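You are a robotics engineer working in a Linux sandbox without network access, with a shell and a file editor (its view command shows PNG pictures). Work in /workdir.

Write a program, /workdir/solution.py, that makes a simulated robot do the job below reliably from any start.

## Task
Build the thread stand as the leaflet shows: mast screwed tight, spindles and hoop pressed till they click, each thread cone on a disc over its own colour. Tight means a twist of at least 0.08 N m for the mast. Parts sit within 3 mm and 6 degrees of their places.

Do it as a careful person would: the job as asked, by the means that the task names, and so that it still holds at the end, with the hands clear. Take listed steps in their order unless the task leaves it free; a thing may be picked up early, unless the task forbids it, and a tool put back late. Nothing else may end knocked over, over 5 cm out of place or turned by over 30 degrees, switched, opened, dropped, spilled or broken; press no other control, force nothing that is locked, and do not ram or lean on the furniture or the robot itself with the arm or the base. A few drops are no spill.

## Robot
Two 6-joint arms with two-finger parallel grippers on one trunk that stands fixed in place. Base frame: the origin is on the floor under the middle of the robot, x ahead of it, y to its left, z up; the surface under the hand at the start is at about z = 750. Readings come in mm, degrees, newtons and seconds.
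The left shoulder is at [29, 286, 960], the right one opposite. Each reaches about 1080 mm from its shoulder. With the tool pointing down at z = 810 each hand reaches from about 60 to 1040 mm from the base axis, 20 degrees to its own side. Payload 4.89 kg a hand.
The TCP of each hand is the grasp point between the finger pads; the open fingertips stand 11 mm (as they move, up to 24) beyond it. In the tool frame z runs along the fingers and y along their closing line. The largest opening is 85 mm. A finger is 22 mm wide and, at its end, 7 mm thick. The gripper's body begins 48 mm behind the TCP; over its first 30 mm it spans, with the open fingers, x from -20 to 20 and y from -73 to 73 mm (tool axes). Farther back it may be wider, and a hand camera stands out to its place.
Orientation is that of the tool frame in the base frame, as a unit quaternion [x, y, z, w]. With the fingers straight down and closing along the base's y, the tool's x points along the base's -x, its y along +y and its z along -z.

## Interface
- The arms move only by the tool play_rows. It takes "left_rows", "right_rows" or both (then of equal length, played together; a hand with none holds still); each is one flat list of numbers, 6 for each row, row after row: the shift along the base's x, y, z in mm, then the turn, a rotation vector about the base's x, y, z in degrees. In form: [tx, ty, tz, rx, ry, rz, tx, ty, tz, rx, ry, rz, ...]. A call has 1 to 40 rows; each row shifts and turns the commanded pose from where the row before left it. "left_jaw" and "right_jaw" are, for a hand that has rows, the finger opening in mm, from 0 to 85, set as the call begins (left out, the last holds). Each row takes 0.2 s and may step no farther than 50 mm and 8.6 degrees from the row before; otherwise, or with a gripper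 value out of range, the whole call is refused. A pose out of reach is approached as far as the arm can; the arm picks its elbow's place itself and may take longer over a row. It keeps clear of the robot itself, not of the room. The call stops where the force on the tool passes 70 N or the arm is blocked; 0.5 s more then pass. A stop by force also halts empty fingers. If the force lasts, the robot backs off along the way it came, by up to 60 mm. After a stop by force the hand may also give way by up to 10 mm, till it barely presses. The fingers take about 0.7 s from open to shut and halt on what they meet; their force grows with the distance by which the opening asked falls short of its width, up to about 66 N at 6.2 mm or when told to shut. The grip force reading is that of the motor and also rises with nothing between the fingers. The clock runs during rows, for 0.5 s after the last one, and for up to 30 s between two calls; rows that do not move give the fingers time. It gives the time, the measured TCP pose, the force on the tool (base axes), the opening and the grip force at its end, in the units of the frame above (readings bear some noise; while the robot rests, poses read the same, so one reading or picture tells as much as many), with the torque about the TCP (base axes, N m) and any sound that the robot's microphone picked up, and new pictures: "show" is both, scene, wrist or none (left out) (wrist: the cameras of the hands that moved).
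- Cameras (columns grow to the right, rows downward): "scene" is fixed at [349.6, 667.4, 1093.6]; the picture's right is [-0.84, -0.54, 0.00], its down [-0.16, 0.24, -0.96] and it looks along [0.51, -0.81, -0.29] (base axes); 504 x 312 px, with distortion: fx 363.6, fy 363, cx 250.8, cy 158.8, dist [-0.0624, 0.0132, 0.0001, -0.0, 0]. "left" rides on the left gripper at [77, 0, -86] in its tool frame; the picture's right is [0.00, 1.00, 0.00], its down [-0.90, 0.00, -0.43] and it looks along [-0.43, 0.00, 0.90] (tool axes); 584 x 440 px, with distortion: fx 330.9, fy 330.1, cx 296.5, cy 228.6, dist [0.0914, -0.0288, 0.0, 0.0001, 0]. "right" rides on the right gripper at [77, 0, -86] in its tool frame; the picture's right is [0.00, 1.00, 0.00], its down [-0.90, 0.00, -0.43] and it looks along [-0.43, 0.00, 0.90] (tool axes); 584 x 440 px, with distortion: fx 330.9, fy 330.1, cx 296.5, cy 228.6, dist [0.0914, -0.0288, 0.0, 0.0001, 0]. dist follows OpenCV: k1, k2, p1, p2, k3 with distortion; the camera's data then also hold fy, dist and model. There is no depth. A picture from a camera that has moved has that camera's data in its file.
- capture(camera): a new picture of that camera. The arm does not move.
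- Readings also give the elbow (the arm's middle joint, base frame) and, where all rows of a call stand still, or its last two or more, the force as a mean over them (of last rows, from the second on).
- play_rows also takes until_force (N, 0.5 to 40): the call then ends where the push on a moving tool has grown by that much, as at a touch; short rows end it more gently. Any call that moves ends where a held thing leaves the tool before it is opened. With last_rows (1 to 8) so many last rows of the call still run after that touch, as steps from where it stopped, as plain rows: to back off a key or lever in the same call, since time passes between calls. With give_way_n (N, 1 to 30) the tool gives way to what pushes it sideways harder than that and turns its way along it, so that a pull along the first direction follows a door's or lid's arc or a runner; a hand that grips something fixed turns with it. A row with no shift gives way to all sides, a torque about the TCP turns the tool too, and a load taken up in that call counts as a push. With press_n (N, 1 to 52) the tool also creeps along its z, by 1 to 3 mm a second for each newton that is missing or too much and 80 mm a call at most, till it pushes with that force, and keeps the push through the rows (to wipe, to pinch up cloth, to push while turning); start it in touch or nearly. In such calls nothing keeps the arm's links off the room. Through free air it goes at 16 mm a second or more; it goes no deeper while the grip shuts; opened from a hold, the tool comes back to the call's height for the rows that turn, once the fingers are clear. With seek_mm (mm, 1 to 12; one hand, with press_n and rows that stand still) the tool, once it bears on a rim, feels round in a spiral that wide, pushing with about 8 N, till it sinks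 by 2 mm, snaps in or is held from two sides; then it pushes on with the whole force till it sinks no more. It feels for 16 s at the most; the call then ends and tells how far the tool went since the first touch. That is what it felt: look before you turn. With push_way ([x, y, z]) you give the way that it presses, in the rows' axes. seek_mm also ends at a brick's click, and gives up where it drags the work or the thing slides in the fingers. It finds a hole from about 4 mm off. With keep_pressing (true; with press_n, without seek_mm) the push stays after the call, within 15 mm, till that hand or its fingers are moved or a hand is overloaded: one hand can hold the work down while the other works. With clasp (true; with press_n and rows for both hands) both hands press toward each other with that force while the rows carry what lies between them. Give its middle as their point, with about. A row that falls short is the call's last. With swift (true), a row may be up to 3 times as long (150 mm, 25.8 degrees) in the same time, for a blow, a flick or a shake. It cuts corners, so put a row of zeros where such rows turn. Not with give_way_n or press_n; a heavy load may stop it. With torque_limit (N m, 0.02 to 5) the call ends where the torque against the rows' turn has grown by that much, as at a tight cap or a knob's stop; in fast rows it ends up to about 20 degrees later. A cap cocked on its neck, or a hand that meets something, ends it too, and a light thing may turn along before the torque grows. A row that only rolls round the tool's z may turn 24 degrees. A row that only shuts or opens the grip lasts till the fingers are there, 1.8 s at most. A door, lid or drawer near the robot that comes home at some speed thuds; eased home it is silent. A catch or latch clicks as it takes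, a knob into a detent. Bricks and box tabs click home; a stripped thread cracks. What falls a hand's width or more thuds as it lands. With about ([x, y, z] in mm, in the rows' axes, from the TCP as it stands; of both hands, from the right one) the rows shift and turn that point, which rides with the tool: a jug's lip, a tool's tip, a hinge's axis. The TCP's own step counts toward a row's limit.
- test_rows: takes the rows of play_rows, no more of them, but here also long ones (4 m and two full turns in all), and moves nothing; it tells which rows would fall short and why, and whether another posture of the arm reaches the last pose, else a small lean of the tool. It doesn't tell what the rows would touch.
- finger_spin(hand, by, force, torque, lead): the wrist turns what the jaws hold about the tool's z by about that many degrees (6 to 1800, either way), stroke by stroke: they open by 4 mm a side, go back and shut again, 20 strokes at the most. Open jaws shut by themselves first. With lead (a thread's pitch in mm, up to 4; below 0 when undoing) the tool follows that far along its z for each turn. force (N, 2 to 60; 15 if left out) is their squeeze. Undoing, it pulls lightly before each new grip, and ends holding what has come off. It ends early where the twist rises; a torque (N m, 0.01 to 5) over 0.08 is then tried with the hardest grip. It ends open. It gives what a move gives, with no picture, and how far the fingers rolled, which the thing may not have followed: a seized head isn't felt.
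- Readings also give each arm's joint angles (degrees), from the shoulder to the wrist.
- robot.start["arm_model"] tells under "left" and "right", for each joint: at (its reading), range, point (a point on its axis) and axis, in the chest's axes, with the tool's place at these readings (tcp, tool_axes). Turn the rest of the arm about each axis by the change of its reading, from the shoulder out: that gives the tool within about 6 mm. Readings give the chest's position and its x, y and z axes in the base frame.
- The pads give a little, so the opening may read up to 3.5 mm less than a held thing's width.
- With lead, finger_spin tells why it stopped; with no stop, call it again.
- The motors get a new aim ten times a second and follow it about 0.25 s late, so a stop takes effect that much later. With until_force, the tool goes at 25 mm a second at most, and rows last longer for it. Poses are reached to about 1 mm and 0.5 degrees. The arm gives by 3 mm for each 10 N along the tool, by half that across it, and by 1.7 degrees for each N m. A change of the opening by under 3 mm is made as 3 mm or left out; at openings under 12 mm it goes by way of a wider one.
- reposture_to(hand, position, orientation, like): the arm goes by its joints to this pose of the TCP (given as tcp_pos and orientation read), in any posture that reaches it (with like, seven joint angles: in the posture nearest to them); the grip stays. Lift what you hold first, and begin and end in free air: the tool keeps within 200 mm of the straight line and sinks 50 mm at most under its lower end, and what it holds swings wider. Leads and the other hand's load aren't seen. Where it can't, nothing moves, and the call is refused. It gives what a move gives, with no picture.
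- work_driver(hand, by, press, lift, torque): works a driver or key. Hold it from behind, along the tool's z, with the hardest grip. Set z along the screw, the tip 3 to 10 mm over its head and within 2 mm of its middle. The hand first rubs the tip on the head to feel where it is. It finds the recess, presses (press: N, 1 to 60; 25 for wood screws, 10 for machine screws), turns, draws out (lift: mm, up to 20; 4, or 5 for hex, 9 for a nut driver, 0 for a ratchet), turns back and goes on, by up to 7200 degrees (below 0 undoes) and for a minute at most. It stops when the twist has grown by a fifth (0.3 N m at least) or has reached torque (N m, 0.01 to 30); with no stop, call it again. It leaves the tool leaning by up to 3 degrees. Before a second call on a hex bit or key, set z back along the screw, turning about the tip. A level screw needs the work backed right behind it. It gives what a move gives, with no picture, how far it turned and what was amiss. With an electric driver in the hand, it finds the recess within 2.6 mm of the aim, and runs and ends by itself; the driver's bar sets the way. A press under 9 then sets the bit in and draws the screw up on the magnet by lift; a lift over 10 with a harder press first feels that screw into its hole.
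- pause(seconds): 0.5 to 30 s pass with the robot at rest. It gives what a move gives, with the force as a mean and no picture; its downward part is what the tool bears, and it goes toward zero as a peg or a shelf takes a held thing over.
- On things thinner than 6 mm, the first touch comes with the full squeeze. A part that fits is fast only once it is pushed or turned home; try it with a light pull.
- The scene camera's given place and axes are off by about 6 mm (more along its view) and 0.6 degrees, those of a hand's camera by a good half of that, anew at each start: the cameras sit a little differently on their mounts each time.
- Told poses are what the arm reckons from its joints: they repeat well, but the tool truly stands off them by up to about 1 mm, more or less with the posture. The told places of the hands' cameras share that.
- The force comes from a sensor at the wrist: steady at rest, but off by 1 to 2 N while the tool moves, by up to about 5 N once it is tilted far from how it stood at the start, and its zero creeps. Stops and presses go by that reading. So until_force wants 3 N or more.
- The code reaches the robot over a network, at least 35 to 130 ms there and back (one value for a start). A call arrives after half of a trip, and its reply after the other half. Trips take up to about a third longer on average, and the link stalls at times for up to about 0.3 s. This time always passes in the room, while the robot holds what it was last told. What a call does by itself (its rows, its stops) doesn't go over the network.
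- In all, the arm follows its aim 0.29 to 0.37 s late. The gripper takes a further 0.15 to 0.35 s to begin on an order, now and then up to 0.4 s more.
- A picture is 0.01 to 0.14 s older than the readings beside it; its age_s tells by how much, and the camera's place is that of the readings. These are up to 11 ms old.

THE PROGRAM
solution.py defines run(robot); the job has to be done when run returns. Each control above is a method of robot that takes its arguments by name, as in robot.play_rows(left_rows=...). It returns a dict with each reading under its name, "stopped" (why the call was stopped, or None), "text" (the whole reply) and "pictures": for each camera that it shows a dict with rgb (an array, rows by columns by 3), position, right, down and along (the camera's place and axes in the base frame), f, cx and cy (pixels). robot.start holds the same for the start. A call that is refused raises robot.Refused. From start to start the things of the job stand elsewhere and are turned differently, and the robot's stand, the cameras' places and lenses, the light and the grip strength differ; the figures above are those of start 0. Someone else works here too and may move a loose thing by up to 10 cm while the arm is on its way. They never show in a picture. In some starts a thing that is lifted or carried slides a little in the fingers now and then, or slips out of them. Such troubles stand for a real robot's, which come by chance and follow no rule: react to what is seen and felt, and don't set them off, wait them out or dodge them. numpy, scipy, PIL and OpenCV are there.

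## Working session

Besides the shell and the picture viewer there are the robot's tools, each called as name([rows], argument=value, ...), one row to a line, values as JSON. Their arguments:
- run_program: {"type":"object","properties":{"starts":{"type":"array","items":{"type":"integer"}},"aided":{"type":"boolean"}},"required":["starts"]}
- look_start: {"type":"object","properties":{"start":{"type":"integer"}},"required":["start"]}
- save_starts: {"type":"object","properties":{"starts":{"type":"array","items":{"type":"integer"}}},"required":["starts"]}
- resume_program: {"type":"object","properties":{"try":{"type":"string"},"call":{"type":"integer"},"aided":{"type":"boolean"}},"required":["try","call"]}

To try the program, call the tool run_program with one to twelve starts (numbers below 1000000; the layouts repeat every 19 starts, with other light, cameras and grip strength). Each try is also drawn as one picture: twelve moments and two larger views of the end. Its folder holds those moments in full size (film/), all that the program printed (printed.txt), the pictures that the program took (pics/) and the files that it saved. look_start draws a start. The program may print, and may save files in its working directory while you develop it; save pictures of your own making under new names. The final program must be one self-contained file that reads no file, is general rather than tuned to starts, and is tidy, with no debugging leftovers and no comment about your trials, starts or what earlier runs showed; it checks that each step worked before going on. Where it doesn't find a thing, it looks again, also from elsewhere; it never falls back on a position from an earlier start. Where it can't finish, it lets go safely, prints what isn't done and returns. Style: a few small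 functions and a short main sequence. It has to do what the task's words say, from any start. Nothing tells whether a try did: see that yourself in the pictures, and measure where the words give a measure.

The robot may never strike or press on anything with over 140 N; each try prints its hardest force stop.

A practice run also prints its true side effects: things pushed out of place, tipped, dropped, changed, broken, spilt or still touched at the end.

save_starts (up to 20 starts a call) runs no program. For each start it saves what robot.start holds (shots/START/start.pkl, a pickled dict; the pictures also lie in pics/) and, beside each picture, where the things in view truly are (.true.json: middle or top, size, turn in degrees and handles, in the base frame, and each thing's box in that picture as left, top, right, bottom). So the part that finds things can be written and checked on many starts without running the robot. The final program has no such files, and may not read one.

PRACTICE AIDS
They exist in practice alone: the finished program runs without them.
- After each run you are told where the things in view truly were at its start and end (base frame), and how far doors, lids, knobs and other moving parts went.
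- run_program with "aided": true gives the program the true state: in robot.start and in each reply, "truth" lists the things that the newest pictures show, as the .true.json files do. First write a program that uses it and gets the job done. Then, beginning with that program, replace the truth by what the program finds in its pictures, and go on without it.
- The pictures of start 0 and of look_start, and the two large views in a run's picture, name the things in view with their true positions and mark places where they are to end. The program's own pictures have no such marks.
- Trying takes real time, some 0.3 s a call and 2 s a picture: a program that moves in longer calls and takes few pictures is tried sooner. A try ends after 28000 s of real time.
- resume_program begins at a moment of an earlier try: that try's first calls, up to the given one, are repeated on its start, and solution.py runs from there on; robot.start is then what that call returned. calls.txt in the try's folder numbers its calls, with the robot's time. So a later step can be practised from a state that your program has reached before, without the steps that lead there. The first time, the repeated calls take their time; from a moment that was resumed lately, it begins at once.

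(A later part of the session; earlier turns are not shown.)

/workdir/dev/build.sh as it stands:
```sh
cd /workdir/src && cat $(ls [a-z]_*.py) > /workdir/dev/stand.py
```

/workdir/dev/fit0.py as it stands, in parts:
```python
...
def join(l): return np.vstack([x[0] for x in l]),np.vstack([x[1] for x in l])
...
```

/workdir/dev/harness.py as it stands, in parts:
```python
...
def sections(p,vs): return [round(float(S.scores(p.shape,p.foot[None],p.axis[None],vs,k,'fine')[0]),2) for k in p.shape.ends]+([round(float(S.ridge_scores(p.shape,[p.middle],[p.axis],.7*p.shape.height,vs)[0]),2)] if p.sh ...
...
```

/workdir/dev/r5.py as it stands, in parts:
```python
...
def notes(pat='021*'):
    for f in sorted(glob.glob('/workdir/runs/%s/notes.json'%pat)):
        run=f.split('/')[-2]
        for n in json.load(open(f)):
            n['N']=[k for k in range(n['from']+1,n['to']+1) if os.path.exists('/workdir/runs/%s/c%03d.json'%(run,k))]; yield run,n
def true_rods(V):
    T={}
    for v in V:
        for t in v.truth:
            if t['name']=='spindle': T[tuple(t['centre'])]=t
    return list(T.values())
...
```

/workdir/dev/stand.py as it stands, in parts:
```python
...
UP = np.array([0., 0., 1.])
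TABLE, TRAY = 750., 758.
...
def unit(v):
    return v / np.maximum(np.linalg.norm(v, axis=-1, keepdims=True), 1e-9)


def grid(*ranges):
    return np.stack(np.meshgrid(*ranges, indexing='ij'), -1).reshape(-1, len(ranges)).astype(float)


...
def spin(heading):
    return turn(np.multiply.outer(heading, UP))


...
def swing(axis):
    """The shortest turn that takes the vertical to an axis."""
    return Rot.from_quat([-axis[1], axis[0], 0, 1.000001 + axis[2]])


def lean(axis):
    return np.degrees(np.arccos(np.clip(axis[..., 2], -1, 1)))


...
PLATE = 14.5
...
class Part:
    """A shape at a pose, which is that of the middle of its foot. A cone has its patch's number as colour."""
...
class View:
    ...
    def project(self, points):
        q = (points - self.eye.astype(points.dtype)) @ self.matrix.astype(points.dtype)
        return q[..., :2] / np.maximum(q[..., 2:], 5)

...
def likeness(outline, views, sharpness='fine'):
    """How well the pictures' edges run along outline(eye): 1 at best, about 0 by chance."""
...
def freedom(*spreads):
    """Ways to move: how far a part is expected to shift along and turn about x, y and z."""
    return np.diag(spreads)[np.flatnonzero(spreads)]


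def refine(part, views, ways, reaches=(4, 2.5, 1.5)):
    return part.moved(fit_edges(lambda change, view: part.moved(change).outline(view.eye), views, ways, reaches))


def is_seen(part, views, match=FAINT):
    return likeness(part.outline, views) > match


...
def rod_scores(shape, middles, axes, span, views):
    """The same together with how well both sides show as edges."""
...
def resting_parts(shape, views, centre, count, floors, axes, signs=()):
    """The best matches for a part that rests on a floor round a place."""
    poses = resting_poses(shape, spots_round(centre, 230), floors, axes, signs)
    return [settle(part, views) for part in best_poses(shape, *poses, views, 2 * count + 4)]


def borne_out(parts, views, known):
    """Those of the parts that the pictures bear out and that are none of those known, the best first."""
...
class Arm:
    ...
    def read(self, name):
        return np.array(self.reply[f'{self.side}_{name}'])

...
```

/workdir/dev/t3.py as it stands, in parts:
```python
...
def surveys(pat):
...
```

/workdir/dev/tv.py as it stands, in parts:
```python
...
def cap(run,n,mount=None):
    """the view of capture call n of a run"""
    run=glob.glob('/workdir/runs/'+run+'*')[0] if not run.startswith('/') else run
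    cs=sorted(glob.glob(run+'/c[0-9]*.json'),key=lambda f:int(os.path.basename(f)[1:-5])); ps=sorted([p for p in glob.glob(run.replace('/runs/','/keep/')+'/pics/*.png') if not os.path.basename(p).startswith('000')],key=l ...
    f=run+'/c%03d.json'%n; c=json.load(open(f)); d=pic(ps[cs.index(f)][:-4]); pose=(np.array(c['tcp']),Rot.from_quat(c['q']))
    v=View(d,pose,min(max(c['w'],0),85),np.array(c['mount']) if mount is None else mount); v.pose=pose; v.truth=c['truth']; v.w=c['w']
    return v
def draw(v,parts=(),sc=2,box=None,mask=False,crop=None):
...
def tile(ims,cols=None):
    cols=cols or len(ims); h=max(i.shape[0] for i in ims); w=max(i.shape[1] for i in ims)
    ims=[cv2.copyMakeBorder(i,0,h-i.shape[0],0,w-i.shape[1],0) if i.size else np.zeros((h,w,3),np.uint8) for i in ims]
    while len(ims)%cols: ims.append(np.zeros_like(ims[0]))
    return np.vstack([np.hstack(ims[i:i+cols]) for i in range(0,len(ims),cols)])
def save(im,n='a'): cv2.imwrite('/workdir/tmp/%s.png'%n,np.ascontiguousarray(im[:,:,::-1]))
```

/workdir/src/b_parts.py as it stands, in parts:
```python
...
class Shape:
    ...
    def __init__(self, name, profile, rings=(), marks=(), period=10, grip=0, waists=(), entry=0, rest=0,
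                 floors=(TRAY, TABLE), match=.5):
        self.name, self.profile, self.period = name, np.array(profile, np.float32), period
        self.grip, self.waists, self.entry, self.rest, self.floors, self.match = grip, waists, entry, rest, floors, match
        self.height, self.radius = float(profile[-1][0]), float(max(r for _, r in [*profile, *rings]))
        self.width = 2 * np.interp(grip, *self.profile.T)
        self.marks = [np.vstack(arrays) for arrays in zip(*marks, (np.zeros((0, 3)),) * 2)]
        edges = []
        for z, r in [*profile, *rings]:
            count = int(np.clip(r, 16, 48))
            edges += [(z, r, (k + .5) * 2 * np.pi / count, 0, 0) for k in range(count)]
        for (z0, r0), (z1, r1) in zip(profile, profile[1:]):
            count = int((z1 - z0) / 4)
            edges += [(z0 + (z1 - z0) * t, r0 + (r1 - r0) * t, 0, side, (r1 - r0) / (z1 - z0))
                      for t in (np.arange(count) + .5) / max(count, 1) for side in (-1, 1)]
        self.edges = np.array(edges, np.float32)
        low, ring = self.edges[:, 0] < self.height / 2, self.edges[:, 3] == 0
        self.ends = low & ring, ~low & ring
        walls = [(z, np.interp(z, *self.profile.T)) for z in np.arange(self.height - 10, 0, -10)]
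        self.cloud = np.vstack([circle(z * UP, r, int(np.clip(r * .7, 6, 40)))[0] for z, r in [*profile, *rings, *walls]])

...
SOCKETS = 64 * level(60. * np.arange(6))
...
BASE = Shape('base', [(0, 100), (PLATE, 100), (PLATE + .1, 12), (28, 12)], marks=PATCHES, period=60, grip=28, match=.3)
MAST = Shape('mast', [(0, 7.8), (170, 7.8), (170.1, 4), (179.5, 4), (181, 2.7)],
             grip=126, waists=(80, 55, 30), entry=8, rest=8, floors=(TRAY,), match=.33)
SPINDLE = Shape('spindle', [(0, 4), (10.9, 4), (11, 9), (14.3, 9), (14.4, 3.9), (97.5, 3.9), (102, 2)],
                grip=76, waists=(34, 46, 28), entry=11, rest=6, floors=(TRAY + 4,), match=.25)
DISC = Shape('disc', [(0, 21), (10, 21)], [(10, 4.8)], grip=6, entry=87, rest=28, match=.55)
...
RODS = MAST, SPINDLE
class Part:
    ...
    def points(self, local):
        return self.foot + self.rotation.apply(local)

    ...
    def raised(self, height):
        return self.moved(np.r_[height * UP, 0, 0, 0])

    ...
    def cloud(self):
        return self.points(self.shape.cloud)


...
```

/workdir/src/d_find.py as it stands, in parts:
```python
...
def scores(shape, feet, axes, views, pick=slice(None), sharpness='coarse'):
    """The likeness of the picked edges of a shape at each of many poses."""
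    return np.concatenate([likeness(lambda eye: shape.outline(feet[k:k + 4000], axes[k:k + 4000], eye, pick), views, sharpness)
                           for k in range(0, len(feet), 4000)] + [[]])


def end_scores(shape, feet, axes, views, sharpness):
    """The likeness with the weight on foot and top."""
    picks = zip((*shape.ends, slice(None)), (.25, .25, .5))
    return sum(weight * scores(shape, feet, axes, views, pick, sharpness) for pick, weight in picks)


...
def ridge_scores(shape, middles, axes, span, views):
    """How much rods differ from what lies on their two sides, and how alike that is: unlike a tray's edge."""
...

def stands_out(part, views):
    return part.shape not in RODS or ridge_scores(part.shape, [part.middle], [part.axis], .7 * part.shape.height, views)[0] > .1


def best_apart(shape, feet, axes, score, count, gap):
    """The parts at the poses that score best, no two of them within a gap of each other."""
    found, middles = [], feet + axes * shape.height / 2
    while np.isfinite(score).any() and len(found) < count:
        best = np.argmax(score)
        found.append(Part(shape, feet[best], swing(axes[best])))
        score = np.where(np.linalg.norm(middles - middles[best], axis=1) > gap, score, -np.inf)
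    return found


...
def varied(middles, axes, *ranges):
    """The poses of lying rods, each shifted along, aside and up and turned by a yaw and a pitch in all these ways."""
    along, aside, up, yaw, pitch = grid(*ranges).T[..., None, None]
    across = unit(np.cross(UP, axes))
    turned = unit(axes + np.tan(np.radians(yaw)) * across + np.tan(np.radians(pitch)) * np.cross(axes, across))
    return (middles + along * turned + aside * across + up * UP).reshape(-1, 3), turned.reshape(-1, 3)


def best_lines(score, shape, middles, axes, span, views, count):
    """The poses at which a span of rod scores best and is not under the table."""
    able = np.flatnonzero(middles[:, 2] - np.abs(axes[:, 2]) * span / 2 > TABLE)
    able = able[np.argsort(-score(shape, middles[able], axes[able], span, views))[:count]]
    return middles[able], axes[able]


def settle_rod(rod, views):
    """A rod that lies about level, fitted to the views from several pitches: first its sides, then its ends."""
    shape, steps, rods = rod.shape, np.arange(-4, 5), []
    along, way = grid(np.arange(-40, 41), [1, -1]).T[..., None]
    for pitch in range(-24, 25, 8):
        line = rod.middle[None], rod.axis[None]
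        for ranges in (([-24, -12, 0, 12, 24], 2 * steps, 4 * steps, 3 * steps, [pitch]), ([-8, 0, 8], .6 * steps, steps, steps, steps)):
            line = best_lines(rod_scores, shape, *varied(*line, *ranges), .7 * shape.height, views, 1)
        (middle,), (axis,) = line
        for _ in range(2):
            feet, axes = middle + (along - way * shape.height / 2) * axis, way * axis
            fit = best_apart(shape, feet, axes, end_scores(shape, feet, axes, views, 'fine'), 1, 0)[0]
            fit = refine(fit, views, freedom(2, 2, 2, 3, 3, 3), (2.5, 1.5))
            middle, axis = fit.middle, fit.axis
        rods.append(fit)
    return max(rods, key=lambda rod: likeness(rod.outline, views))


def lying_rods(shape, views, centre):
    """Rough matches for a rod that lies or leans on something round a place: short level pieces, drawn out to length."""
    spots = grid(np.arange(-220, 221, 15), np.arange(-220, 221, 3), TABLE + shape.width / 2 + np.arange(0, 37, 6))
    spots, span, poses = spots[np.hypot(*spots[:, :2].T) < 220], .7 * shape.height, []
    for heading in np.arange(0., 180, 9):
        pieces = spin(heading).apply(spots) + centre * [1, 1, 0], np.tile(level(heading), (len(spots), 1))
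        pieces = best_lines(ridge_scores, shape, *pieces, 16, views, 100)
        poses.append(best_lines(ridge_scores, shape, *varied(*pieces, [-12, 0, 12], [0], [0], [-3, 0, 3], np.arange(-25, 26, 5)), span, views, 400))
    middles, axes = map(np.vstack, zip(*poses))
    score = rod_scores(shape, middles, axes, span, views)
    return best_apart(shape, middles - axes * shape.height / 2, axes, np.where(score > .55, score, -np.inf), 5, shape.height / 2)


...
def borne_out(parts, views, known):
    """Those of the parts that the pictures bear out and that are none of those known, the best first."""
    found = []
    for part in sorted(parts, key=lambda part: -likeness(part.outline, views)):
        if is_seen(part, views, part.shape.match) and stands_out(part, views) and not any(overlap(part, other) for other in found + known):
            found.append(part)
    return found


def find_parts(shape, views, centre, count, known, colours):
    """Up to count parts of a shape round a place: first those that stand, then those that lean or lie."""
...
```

View /workdir/tmp/a.png

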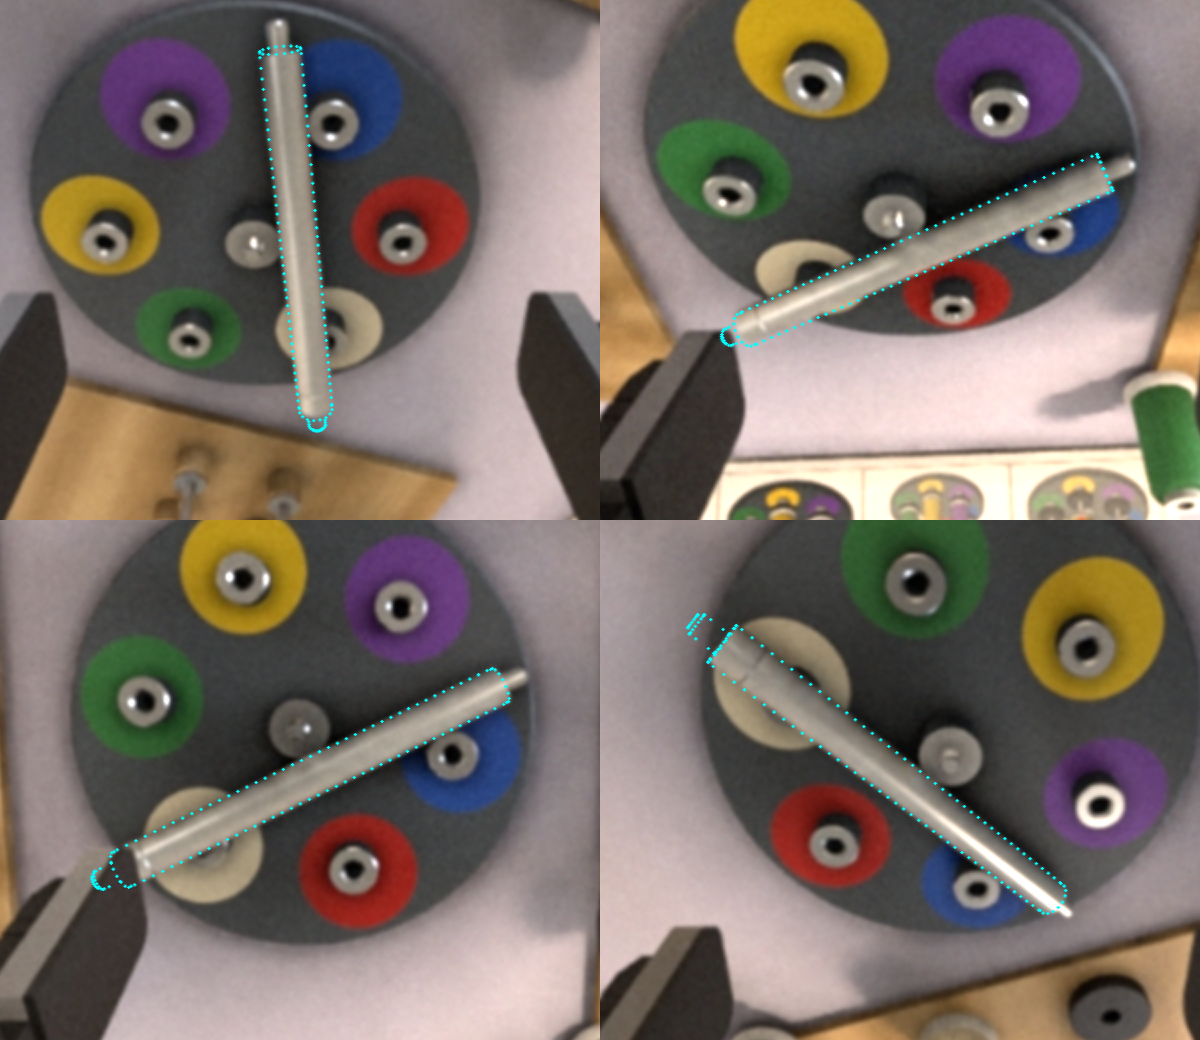

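```bash
cd /workdir; python3 - <<'E'
s=open('src/d_find.py').read()
a=s.index('def best_lines'); b=s.index('def lying_rods')
s=s[:a]+'''def best_lines(score, shape, middles, axes, span, views, count):
    """The poses at which a span of rod scores best and is not sunk in the table."""
    able = np.flatnonzero(middles[:, 2] - np.abs(axes[:, 2]) * span / 2 > TABLE + shape.width / 2 - 2)
    able = able[np.argsort(-score(shape, middles[able], axes[able], span, views))[:count]]
    return middles[able], axes[able]


def fit_ends(shape, middle, axis, views):
    """The score of the best rod along a line, either way round, and that rod."""
    along, way = grid(np.arange(-40, 41), [1, -1]).T[..., None]
    feet, axes = middle + (along - way * shape.height / 2) * axis, way * axis
    score = end_scores(shape, feet, axes, views, 'fine') + .2 * scores(shape, feet, axes, views, shape.tip, 'fine')
    return score.max(), best_apart(shape, feet, axes, score, 1, 0)[0]


def settle_rod(rod, views):
    """A rod that lies about level, fitted to the views from several pitches: first its sides, then its ends."""
    shape, steps, fits = rod.shape, np.arange(-4, 5), []
    for pitch in range(-24, 25, 8):
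        line = rod.middle[None], rod.axis[None]
        for ranges in (([-24, -12, 0, 12, 24], 2 * steps, 4 * steps, 3 * steps, [pitch]), ([-8, 0, 8], .6 * steps, steps, steps, steps)):
            line = best_lines(rod_scores, shape, *varied(*line, *ranges), .7 * shape.height, views, 1)
        for middle, axis in zip(*line):
            fit = refine(fit_ends(shape, middle, axis, views)[1], views, freedom(2, 2, 2, 3, 3, 3), (2.5, 1.5))
            fit = refine(fit.raised(max(TABLE - fit.cloud()[:, 2].min(), 0)), views, freedom(2, 2, 0, 0, 0, 2), (2.5, 1.5))
            fits.append(fit_ends(shape, fit.middle, fit.axis, views))
    return max(fits, key=lambda fit: fit[0])[1]


'''+s[b:]
open('src/d_find.py','w').write(s)
s=open('src/b_parts.py').read()
s=s.replace("""        self.ends = low & ring, ~low & ring
""","""        self.ends, self.tip = (low & ring, ~low & ring), ~ring & (self.edges[:, 0] > self.height - 11)
""")
open('src/b_parts.py','w').write(s)
E
sh dev/build.sh
cat > dev/r8.py <<'E'
"""lying mast on the dataset"""
from r5 import *
o=[]
for run,F,c,N in (('021_start84',None,None,None),('021_start80',(96,98,100),[701,62,750],(102,104,106,108)),('021_start80',(120,122,124),[837,-24,750],(126,128,130,132)),('021_start80',(154,156,158),[836,-53,750],(160,162,164,166))):
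    if F is None:
        n,m=[n for r,n in notes() if r==run and n['kind'][:4]=='mast']; F,c,N=n['N'],n['centre'],m['N']
    R=lying_rods(MAST,[cap(run,k) for k in F],np.array(c)); V=[cap(run,k) for k in N]; p=settle_rod(R[0],V)
    print(run[9:],len(R),R[0].middle,'close',p.foot,p.axis.round(2).tolist(),'m%.2f'%(likeness(p.outline,V)),sections(p,V),scores(MAST,p.foot[None],p.axis[None],V,MAST.tip,'fine')[0].round(2),flush=True)
    o+=[draw(v,[p],1.3,box=25) for v in V[::3]]
save(tile(o,4))
E
dev/py dev/r7.py 0 > tmp/o0.txt 2>&1 & dev/py dev/r7.py 1 > tmp/o1.txt 2>&1; wait; cut -c1-75 tmp/o0.txt tmp/o1.txt; dev/py dev/r8.py
```

```text
76 [747 -48 771] e [-15.6  10.7   0.4] l93/93 m0.45 [0.12, 0.02, 0.49] flip
78 [ 656 -170  768] e [1.1 0.9 0.0] l89/90 m0.48 [0.26, -0.02, 0.44] flip m
78 [683   1 768] e [ 0.0  0.4 -0.4] l99/98 m0.48 [0.21, 0.23, 0.57] flip m0
84 [602 -46 777] e [-0.4  1.0  2.8] l86/84 m0.45 [0.16, -0.04, 0.59] flip m
84 [ 518 -136  757] e [-2.0  1.0  3.2] l89/93 m0.45 [0.28, 0.05, 0.45] flip
86 [ 831 -139  762] e [ 0.5 -1.5 -0.5] l91/90 m0.50 [0.21, 0.31, 0.34] flip
88 [682 -77 766] e [ 0.5 -0.7  0.5] l79/80 m0.51 [0.37, -0.03, 0.48] flip m
88 [581 -90 757] e [-0.4 -1.4  1.3] l94/93 m0.55 [0.38, -0.0, 0.65] flip m0
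90 [ 787 -236  762] e [ 1.1  0.7 -0.1] l91/90 m0.44 [0.17, 0.21, 0.27] flip
92 [735 -88 768] e [-0.4 -0.4  0.1] l101/98 m0.39 [0.12, -0.01, 0.42] flip 
92 [781  69 770] e [ 1.6  0.6 -0.4] l95/95 m0.42 [0.16, -0.09, 0.54] flip m
76 [732 -37 771] e [  9.8 -11.2   1.1] l100/93 m0.27 [-0.07, -0.01, 0.52] f
78 [ 582 -212  761] e [ 1.6 -0.9  0.9] l87/87 m0.46 [0.25, 0.1, 0.31] flip 
82 [746 -38 768] e [-0.5  0.1 -0.3] l93/98 m0.34 [0.06, 0.14, 0.47] flip m0
84 [ 640 -122  775] e [-1.0 -0.2  3.9] l68/64 m0.43 [0.15, 0.25, 0.54] flip
86 [770 -93 768] e [ -0.7 -16.3  -2.8] l79/98 m0.40 [0.02, 0.1, 0.47] flip 
86 [686 101 765] e [ 5.3 13.2 -0.8] l88/103 m0.31 [0.18, 0.07, 0.3] flip m0
88 [652 -20 778] e [ 0.3 -1.7  0.6] l83/83 m0.54 [0.32, 0.08, 0.63] flip m0
90 [715 -43 771] e [ 1.9  1.1 -0.8] l94/93 m0.45 [0.17, -0.15, 0.46] flip m
90 [ 775 -314  765] e [ 1.7 -3.0 -1.8] l96/93 m0.41 [0.01, 0.26, 0.43] flip
92 [1022.0  -32.0  757.0] no candidate
84 1 [655.2  -5.8 776.8] close [ 701.5 -104.7  792.3] [-0.43, 0.9, -0.12] m0.66 [0.54, 0.1, 0.52] 0.75
80 1 [881.9   7.2 757.8] close [822.2 -51.9 785.8] [0.69, 0.72, -0.13] m0.48 [0.04, 0.11, 0.6] 0.63
80 1 [882.0  19.9 768.8] close [827.7 -57.2 757.7] [0.61, 0.79, 0.01] m0.55 [0.32, -0.13, 0.54] 0.66
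80 1 [870.2   2.5 775.8] close [838.5 -65.1 753.1] [0.42, 0.85, 0.33] m0.45 [0.37, -0.08, 0.25] 0.45
```

View /workdir/tmp/a.png

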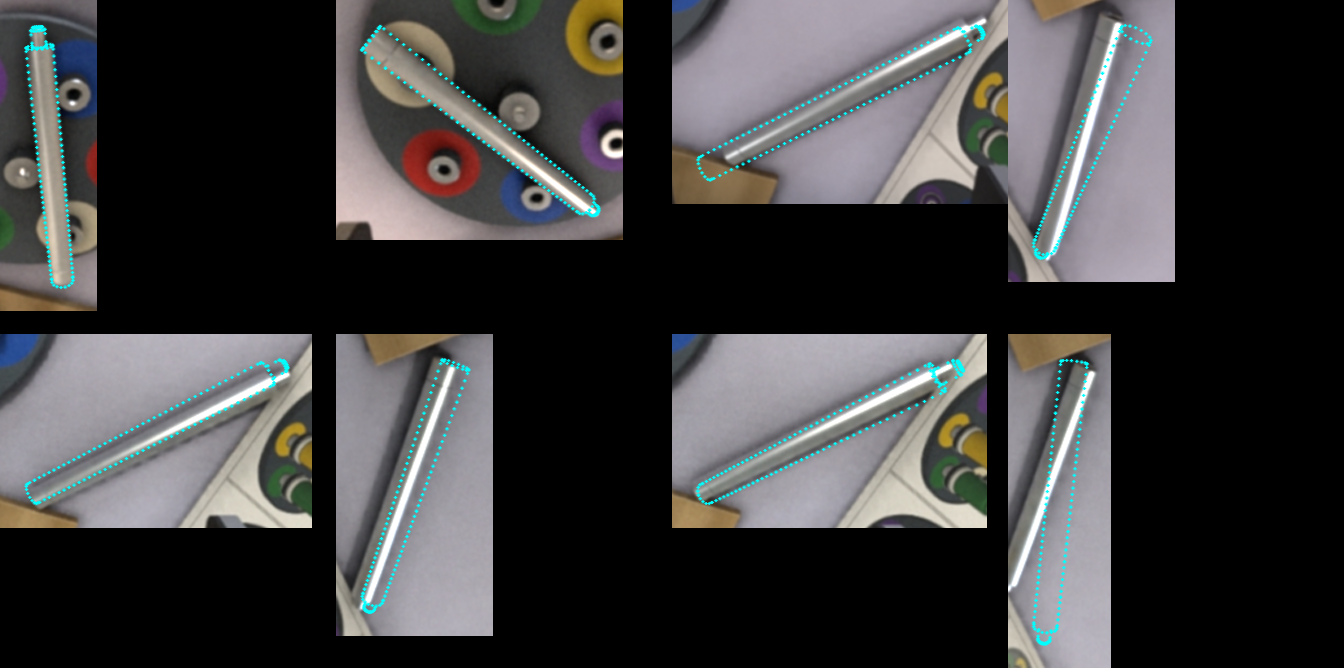

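```bash
cd /workdir; cat > tmp/t.py <<'E'
from r5 import *
V=[cap('021_start80',k) for k in (126,128,130,132)]
p=Part(MAST,[831.7,-59.2,757.8],swing(unit(np.array([.63,.78,0]))))
o=[]
for v in V:
    u=v.project(p.middle).astype(int); c=(max(u[0]-140,0),max(u[1]-120,0),u[0]+140,u[1]+120); o.append(draw(v,[p],2.2,crop=c))
    print(v.eye)
save(tile(o,2))
E
dev/py tmp/t.py
```

```text
[ 780.0  119.1 1005.3]
[697.7  30.7 962.3]
[ 723.2  -38.2 1038.2]
[ 833.6 -101.0 1005.1]
```

View /workdir/tmp/a.png

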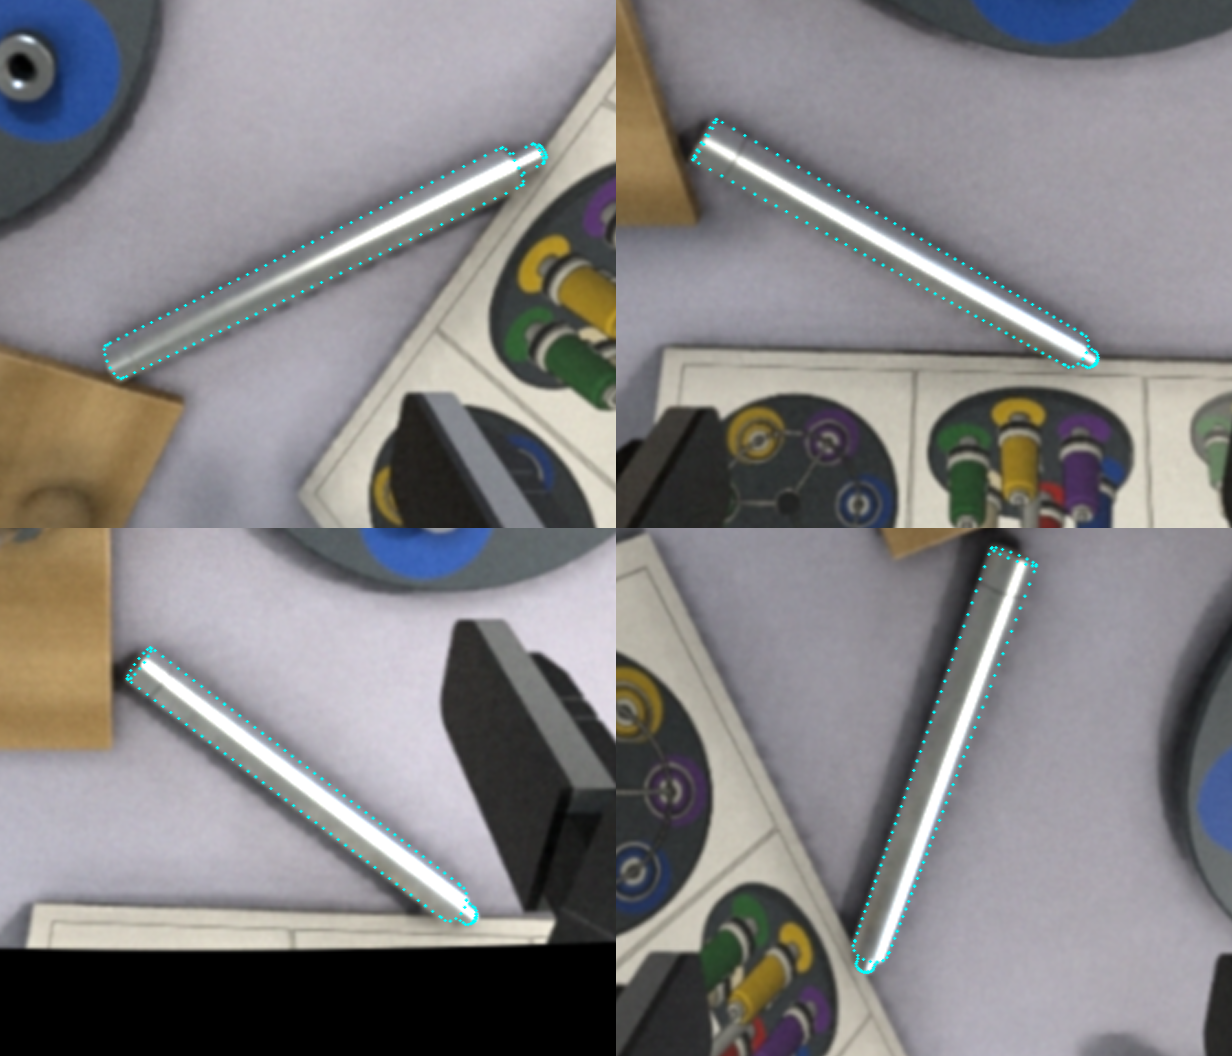

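```bash
cd /workdir; python3 - <<'E'
s=open('src/d_find.py').read()
a=s.index('def fit_ends'); b=s.index('def lying_rods')
s=s[:a]+'''def fit_ends(shape, middle, axis, views):
    """The best rod along a line, either way round, and no lower than the table."""
    along, way = grid(np.arange(-40, 41), [1, -1]).T[..., None]
    feet, axes = middle + (along - way * shape.height / 2) * axis, way * axis
    score = end_scores(shape, feet, axes, views, 'fine') + .2 * scores(shape, feet, axes, views, shape.tip, 'fine')
    rod = refine(best_apart(shape, feet, axes, score, 1, 0)[0], views, freedom(2, 2, 2, 3, 3, 3), (2.5, 1.5))
    return rod.raised(max(TABLE - rod.cloud()[:, 2].min(), 0))


def settle_rod(rod, views):
    """A rod that lies about level, fitted to the views from several pitches: first its sides, then its ends."""
    shape, steps, fits = rod.shape, np.arange(-4, 5), []
    for pitch in range(-24, 25, 8):
        line = rod.middle[None], rod.axis[None]
        for ranges in (([-24, -12, 0, 12, 24], 2 * steps, 4 * steps, 3 * steps, [pitch]), ([-8, 0, 8], .6 * steps, steps, steps, steps)):
            line = best_lines(rod_scores, shape, *varied(*line, *ranges), .7 * shape.height, views, 1)
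        for middle, axis in zip(*line):
            fit = fit_ends(shape, middle, axis, views)
            fits.append(fit_ends(shape, fit.middle, fit.axis, views))
    return max(fits, key=lambda fit: likeness(fit.outline, views) + .1 * scores(shape, [fit.foot], [fit.axis], views, shape.tip, 'fine')[0])


'''+s[b:]
open('src/d_find.py','w').write(s)
E
sh dev/build.sh
dev/py dev/r7.py 0 > tmp/o0.txt 2>&1 & dev/py dev/r7.py 1 > tmp/o1.txt 2>&1; wait; cut -c1-55 tmp/o0.txt tmp/o1.txt; dev/py dev/r8.py
```

```text
76 [747 -48 771] e [-15.7  10.9   0.3] l93/93 m0.44 [0.
78 [ 656 -170  768] e [ 1.2  0.9 -0.3] l90/90 m0.47 [0.
78 [683   1 768] e [-0.0  0.4 -0.3] l99/98 m0.49 [0.21,
84 [602 -46 777] e [-0.4  1.0  2.7] l86/84 m0.46 [0.17,
84 [ 518 -136  757] e [-1.0  1.6  0.6] l93/93 m0.47 [0.
86 [ 831 -139  762] e [ 0.5 -1.4 -0.6] l90/90 m0.50 [0.
88 [682 -77 766] e [ 0.5 -0.7  0.5] l79/80 m0.51 [0.37,
88 [581 -90 757] e [ 0.1 -1.1 -0.1] l93/93 m0.55 [0.39,
90 [ 787 -236  762] e [1.0 0.7 0.0] l91/90 m0.45 [0.18,
92 [735 -88 768] e [-0.4 -0.5 -0.1] l101/98 m0.40 [0.12
92 [781  69 770] e [1.5 0.7 0.1] l95/95 m0.43 [0.18, -0
76 [732 -37 771] e [ 10.2 -11.1   0.1] l101/93 m0.26 [-
78 [ 582 -212  761] e [ 1.6 -0.9  0.9] l87/87 m0.46 [0.
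82 [746 -38 768] e [-0.6 -0.2  0.8] l95/98 m0.39 [0.13,
84 [ 640 -122  775] e [-0.7  1.0  3.4] l60/64 m0.45 [0.
86 [770 -93 768] e [ 2.0 -1.5 -8.9] l96/98 m0.40 [-0.08
86 [686 101 765] e [ 5.3 13.2 -0.8] l88/103 m0.31 [0.18
88 [652 -20 778] e [ 0.2 -1.7  0.7] l83/83 m0.54 [0.32,
90 [715 -43 771] e [ 1.9  1.2 -0.9] l94/93 m0.45 [0.17,
90 [ 775 -314  765] e [ 1.7 -2.9 -2.0] l96/93 m0.41 [0.
92 [1022.0  -32.0  757.0] no candidate
84 1 [655.2  -5.8 776.8] close [ 702.0 -104.8  789.8] [-0.43, 0.9, -0.1] m0.67 [0.65, 0.13, 0.51] 0.78
80 1 [881.9   7.2 757.8] close [829.9 -55.8 760.0] [0.62, 0.78, -0.01] m0.50 [0.2, -0.17, 0.58] 0.65
80 1 [882.0  19.9 768.8] close [813.6 -67.2 763.6] [0.63, 0.78, -0.02] m0.49 [0.01, -0.19, 0.59] 0.83
80 1 [870.2   2.5 775.8] close [827.6 -58.5 757.7] [0.62, 0.78, 0.0] m0.48 [0.19, -0.15, 0.59] 0.62
```

```bash
cd /workdir; cat > tmp/t.py <<'E'
from r5 import *
import stand
for run,n in notes():
    if n['kind']=='mast':
        V=[cap(run,k) for k in n['N']]; c=np.array(n['centre'])
        for fl in ((TRAY,),(TABLE,TABLE+PLATE)):
            MAST.floors=fl
            R=borne_out(resting_parts(MAST,V,c,1,fl,UP[None]),V,[])
            print(run[9:],fl,[(p.foot.round(1).tolist(),round(float(lean(p.axis))),round(float(likeness(p.outline,V)),2),sections(p,V)) for p in R])
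        if run.endswith('92'):
            old=stand.best_apart
            def ba(shape,f,a,s,*x):
                m=f+a*90.5; sc=rod_scores(shape,m,a,126,V); R=old(shape,f,a,sc,*x); print([(p.middle.round().tolist(),round(float(rod_scores(shape,p.middle[None],p.axis[None],126,V)[0]),2)) for p in R]); save(tile([draw(v,R[:3],1) for v in V],2)); return R
            stand.best_apart=ba; lying_rods(MAST,V,c); stand.best_apart=old
E
dev/py tmp/t.py
```

```text
82 (758.0,) [([788.5, -38.4, 758.0], 0, 0.35, [0.23, 0.05, 0.37])]
82 (750.0, 764.5) [([788.7, -38.4, 750.0], 0, 0.53, [0.33, 0.35, 0.33])]
84 (758.0,) []
84 (750.0, 764.5) []
88 (758.0,) []
88 (750.0, 764.5) []
92 (758.0,) []
92 (750.0, 764.5) []
[([804.0, -63.0, 772.0], 0.55), ([728.0, 220.0, 769.0], 0.35), ([734.0, -178.0, 765.0], 0.31), ([737.0, 47.0, 771.0], 0.27), ([890.0, -152.0, 788.0], 0.21)]
```

View /workdir/tmp/a.png

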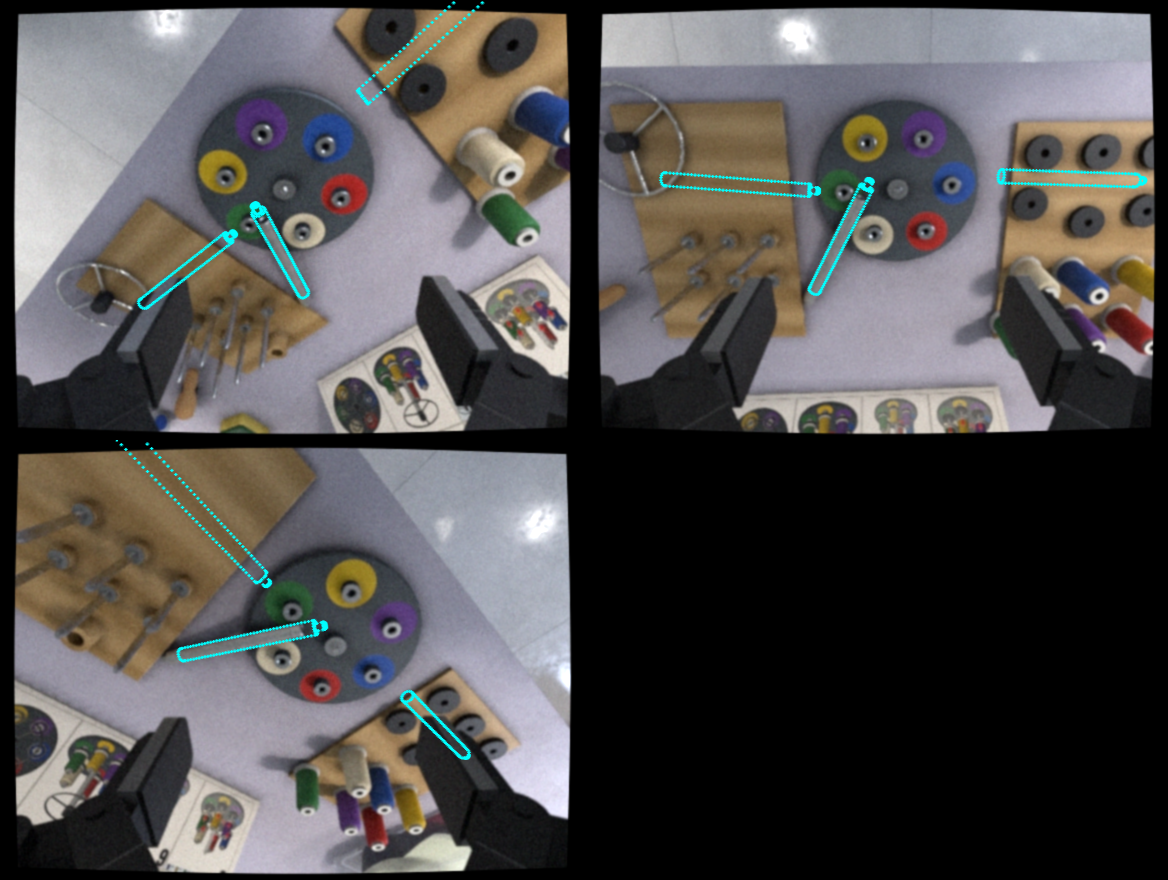

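```bash
cd /workdir; cat > tmp/t.py <<'E'
from r5 import *
for run,n in notes():
    if n['kind']=='mast' and run.endswith('88'):
        V=[cap(run,k) for k in n['N']]; c=np.array(n['centre']); MAST.floors=(TRAY,TABLE,TABLE+PLATE)
        R=resting_parts(MAST,V,c,1,MAST.floors,UP[None])
        for p in R: print((p.foot.round(1).tolist(),round(float(lean(p.axis))),round(float(likeness(p.outline,V)),2),sections(p,V)))
        R.sort(key=lambda p:-likeness(p.outline,V))
        save(tile([draw(v,R[:1],1.3,crop=(140,60,440,360)) for v in V]+[draw(v,[],1.3,crop=(140,60,440,360)) for v in V],3))
E
dev/py tmp/t.py
```

```text
([695.0, -79.1, 750.0], 0, 0.47, [0.44, 0.36, 0.03])
([894.7, -221.4, 764.5], 0, 0.28, [0.35, 0.0, -0.14])
([889.5, -36.0, 762.6], 3, 0.29, [0.4, 0.21, 0.23])
([900.5, -218.9, 750.0], 0, 0.25, [0.12, 0.01, -0.12])
([902.3, -21.7, 758.0], 0, 0.22, [-0.03, 0.15, -0.06])
([902.0, -37.1, 750.0], 0, 0.21, [0.26, 0.14, 0.15])
```

View /workdir/tmp/a.png

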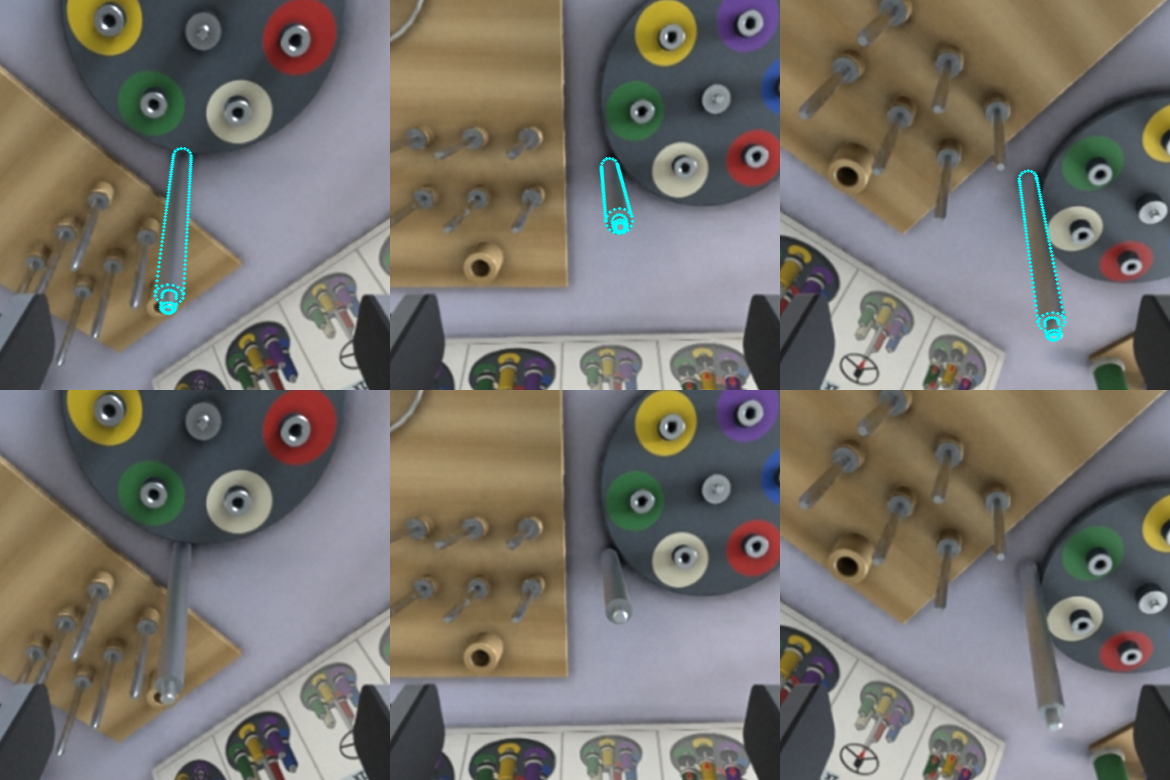

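```bash
cd /workdir; python3 - <<'E'
s=open('src/d_find.py').read()
a=s.index('def stands_out'); b=s.index('def best_apart')
s=s[:a]+'''def is_real(part, views):
    """Whether the pictures bear a fitted part out. Straight edges mimic a thin or lying rod, so that has to stand out too."""
    shape, lies = part.shape, part.shape in RODS and lean(part.axis) > 45
    if not is_seen(part, views, shape.match + .09 * lies):
        return False
    return not (lies or shape is SPINDLE) or ridge_scores(shape, [part.middle], [part.axis], .7 * shape.height, views)[0] > .1 + .12 * lies


'''+s[b:]
s=s.replace("if is_seen(part, views, part.shape.match) and stands_out(part, views) and not any","if is_real(part, views) and not any")
s=s.replace("np.where(score > .55, score","np.where(score > .45, score")
open('src/d_find.py','w').write(s)
s=open('src/b_parts.py').read()
s=s.replace("rest=8, floors=(TRAY,), match=.33)","rest=8, floors=(TRAY, TABLE, TABLE + PLATE), match=.33)").replace("floors=(TRAY + 4,), match=.25","floors=(TRAY + 4, TABLE), match=.25")
open('src/b_parts.py','w').write(s)
E
sh dev/build.sh; cat dev/t3.py; grep -h -A1 "find_parts mast 1" runs/0{17,18,19,21}*/log.txt | grep -o " m0\.[0-9]*" | sort | uniq -c | tr '\n' ' '
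cat > tmp/t.py <<'E'
from r5 import *
for run,n in [x for x in notes() if x[1]['kind']=='far'][int(sys.argv[1])::2]:
    V=[cap(run,k) for k in n['N']]; c=np.array(n['centre']); T=[t for t in true_rods(V) if t['tilt']<=20]
    b=n['base']; base=Part(BASE,b[:3],spin(b[3])); sockets=[Part(SPINDLE,base.points(s)) for s in SOCKETS]
    R=find_parts(SPINDLE,V,c,6,sockets+[Part(MAST,[b[0],b[1],778])],None)
    odd=[t for t in T if abs(t['centre'][2]-813)>1 or np.hypot(*(t['centre']-base.foot)[:2])<120]
    print(run[9:],n['N'][0],'odd',[(t['centre'],t['tilt']) for t in odd],'found',' '.join('%s:%.2f'%(p.middle.round().astype(int).tolist() if abs(p.foot[2]-762)>1 or np.hypot(*(p.foot-base.foot)[:2])<120 else '',likeness(p.outline,V)) for p in R),flush=True)
E
dev/py tmp/t.py 0 > tmp/o0.txt 2>&1 & dev/py tmp/t.py 1 > tmp/o1.txt 2>&1; wait; sort -k1,1n -k2,2n tmp/o0.txt tmp/o1.txt | cut -c1-200
```

```text
from tv import *
import re
def surveys(pat):
    for f in sorted(glob.glob('/workdir/runs/%s/log.txt'%pat)):
        run=f.split('/')[-2]; N=[]; done=set()
        for l in open(f):
            m=re.search(r'#(\d+) picture',l)
            if m: N.append(int(m.group(1)))
            m=re.match(r'calibrate base\[(.*?)\] l0 h(-?\d+)',l)
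            if m: base=Part(BASE,np.array(m.group(1).split(),float),spin(float(m.group(2)))); cal=N[-4:]
            m=re.match(r'find_parts (disc|mast)',l)
            if m and m.group(1) not in done: done.add(m.group(1)); yield run,m.group(1),N[-3:],base,cal
def err(p,V):
    T=[t for v in V for t in v.truth if p.shape.name in t['name'].split()[-1]]
    if not T: return np.zeros(3),0
    t=min(T,key=lambda t:np.linalg.norm(t['centre']-p.middle)); return p.middle-t['centre'],t['tilt']
if __name__=='__main__':
  for run,kind,N,base,cal in list(surveys(os.environ.get('RUNS','01[034]*')))[int(sys.argv[1])::2]:
    V=[cap(run,n) for n in N]; col=patch_colours(base,[cap(run,n,V[0].picture is None or None) for n in cal]); known=[]; t=time.time(); out=''
    for sh,n in ((DISC,6),(CONE,6)) if kind=='disc' else ((MAST,1),(SPINDLE,6),(HOOP,1)):
        if sh.name not in sys.argv[2:]: continue
        F=find_parts(sh,V,base.foot+[-60,235 if kind=='disc' else -225,0],n,known,col); known+=F
        out+=' %s %d m%.2f'%(sh.name,len(F),min([likeness(p.outline,V) for p in F]+[1]))+(' r%.2f'%min([ridge_scores(sh,[p.middle],[p.axis],.7*sh.height,V)[0] for p in F]+[1]) if sh in RODS else '')
        for p in F:
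            e,tl=err(p,V)
            if (np.linalg.norm(e)>2.5 and not 45<np.linalg.norm(e)<65) or lean(p.axis)>1 or tl>2: out+=' [e%s l%.0f true%d m%.2f]'%(e.round(1),lean(p.axis),tl,likeness(p.outline,V))
    if out: print(run[4:],int(run[9:])%19,out,'%.0fs'%(time.time()-t))
      1  m0.35       2  m0.38       1  m0.39       3  m0.41       5  m0.42       3  m0.43       5  m0.44       2  m0.45       3  m0.46       1  m0.48       3  m0.49       2  m0.50       1  m0.52       1  m0.54 76 109 odd [([678.0, -101.0, 815.0], 1), ([677.0, -101.0, 815.0], 0)] found :0.36 :0.35 :0.34 [677, -101, 813]:0.34 :0.26
76 126 odd [([678.0, -101.0, 815.0], 0)] found :0.40 [678, -100, 813]:0.39 :0.31
76 143 odd [([678.0, -101.0, 815.0], 0)] found :0.37 [677, -100, 813]:0.35 :0.34
76 149 odd [([678.0, -101.0, 815.0], 0)] found :0.37 :0.36 :0.31 [677, -101, 813]:0.30
76 155 odd [([678.0, -101.0, 815.0], 0)] found [677, -102, 813]:0.27
78 109 odd [] found :0.52 :0.44 :0.43 :0.41
78 125 odd [] found :0.50 :0.47 :0.45 :0.43
78 141 odd [] found :0.41 :0.37 :0.37
78 147 odd [] found :0.44 :0.43 :0.43
78 153 odd [] found :0.39
82 119 odd [] found :0.44 :0.41 :0.40 :0.38 :0.34
82 137 odd [([761.0, 51.0, 815.0], 0)] found :0.38 :0.38
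82 154 odd [([761.0, 51.0, 815.0], 0), ([689.0, -14.0, 815.0], 1)] found :0.45 :0.42 :0.42 [688, -13, 813]:0.38 [761, 51, 813]:0.38 [830, -200, 801]:0.26
82 160 odd [([761.0, 51.0, 815.0], 0), ([689.0, -14.0, 815.0], 1)] found :0.45 :0.42 :0.40 [761, 51, 813]:0.38 [689, -13, 813]:0.32 [830, -101, 801]:0.25
82 167 odd [([761.0, 51.0, 815.0], 0), ([689.0, -14.0, 815.0], 1)] found [763, 50, 813]:0.31 [690, -15, 813]:0.28
84 107 odd [] found :0.46 :0.44 :0.44 :0.40 :0.35
84 123 odd [] found :0.41 :0.41 :0.41 :0.38 [729, -301, 801]:0.28
84 139 odd [] found :0.39 :0.37
84 145 odd [] found :0.41 :0.40 :0.40 [730, -299, 801]:0.27
84 151 odd [] found 
86 109 odd [] found :0.45 :0.44 :0.43 :0.43 :0.35
86 125 odd [] found :0.46 :0.41 :0.37 :0.37
86 142 odd [] found :0.27
86 149 odd [] found :0.42 :0.39 :0.38 [865, -151, 801]:0.27
86 156 odd [] found 
88 99 odd [] found :0.45 :0.43 :0.42 :0.39 :0.38
88 115 odd [] found :0.44 :0.44 :0.40 :0.34
88 131 odd [] found :0.56 :0.49 :0.48
88 137 odd [] found :0.44 :0.44 :0.41
88 144 odd [] found 
90 109 odd [] found :0.39 :0.34
90 125 odd [] found :0.39 :0.36 :0.33 :0.28
90 141 odd [] found :0.41 :0.36 :0.33
90 147 odd [] found 
90 153 odd [] found 
92 108 odd [] found :0.35 :0.32 :0.31
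92 124 odd [] found :0.37 :0.35 :0.30 :0.29
92 140 odd [] found :0.33 :0.28
92 146 odd [] found :0.28
92 153 odd [] found 
```

```bash
cd /workdir; sed -i 's/floors=(TRAY + 4, TABLE), match=.25/floors=(TRAY + 4,), match=.25/' src/b_parts.py; sh dev/build.sh
cat > tmp/t.py <<'E'
from t3 import *
for run,kind,N,base,cal in [x for x in surveys('021*') if x[1]=='mast'][int(sys.argv[1])::2]:
    V=[cap(run,n) for n in N]; F=find_parts(MAST,V,base.foot+[-60,-225,0],1,[],None)
    print(run,[(p.foot,likeness(p.outline,V).round(2),[likeness(p.raised(z-p.foot[2]).outline,V).round(2) for z in (750,754,758,761,764.5)]) for p in F])
E
dev/py tmp/t.py 0 > tmp/o0.txt 2>&1 & dev/py tmp/t.py 1 > tmp/o1.txt 2>&1; wait; cat tmp/o0.txt tmp/o1.txt | sed 's/np.float[0-9]*//g; s/array//' | cut -c1-200
```

```text
021_start76 [(([ 884.76, -250.26,  758.  ]), (0.43), [(0.3), (0.29), (0.43), (0.34), (0.27)])]
021_start80 [(([ 834.51, -151.22,  758.  ]), (0.49), [(0.33), (0.27), (0.49), (0.36), (0.34)])]
021_start84 [(([ 785.49, -249.32,  758.  ]), (0.41), [(0.28), (0.27), (0.41), (0.33), (0.32)])]
021_start88 [(([ 785.36, -201.19,  758.  ]), (0.38), [(0.29), (0.28), (0.38), (0.33), (0.33)])]
021_start92 [(([ 924.13, -201.92,  758.  ]), (0.38), [(0.27), (0.27), (0.38), (0.25), (0.24)])]
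021_start78 [(([ 786.42, -300.39,  758.  ]), (0.46), [(0.3), (0.3), (0.46), (0.34), (0.27)])]
021_start82 [(([ 884.25, -148.  ,  758.  ]), (0.45), [(0.26), (0.26), (0.45), (0.29), (0.25)])]
021_start86 [(([ 919.42, -197.56,  758.  ]), (0.52), [(0.29), (0.34), (0.52), (0.35), (0.33)])]
021_start90 [(([ 929.19, -291.08,  758.  ]), (0.41), [(0.25), (0.27), (0.41), (0.28), (0.23)])]
021_start94 [(([ 912.06, -155.56,  758.  ]), (0.42), [(0.27), (0.29), (0.42), (0.3), (0.28)])]
```

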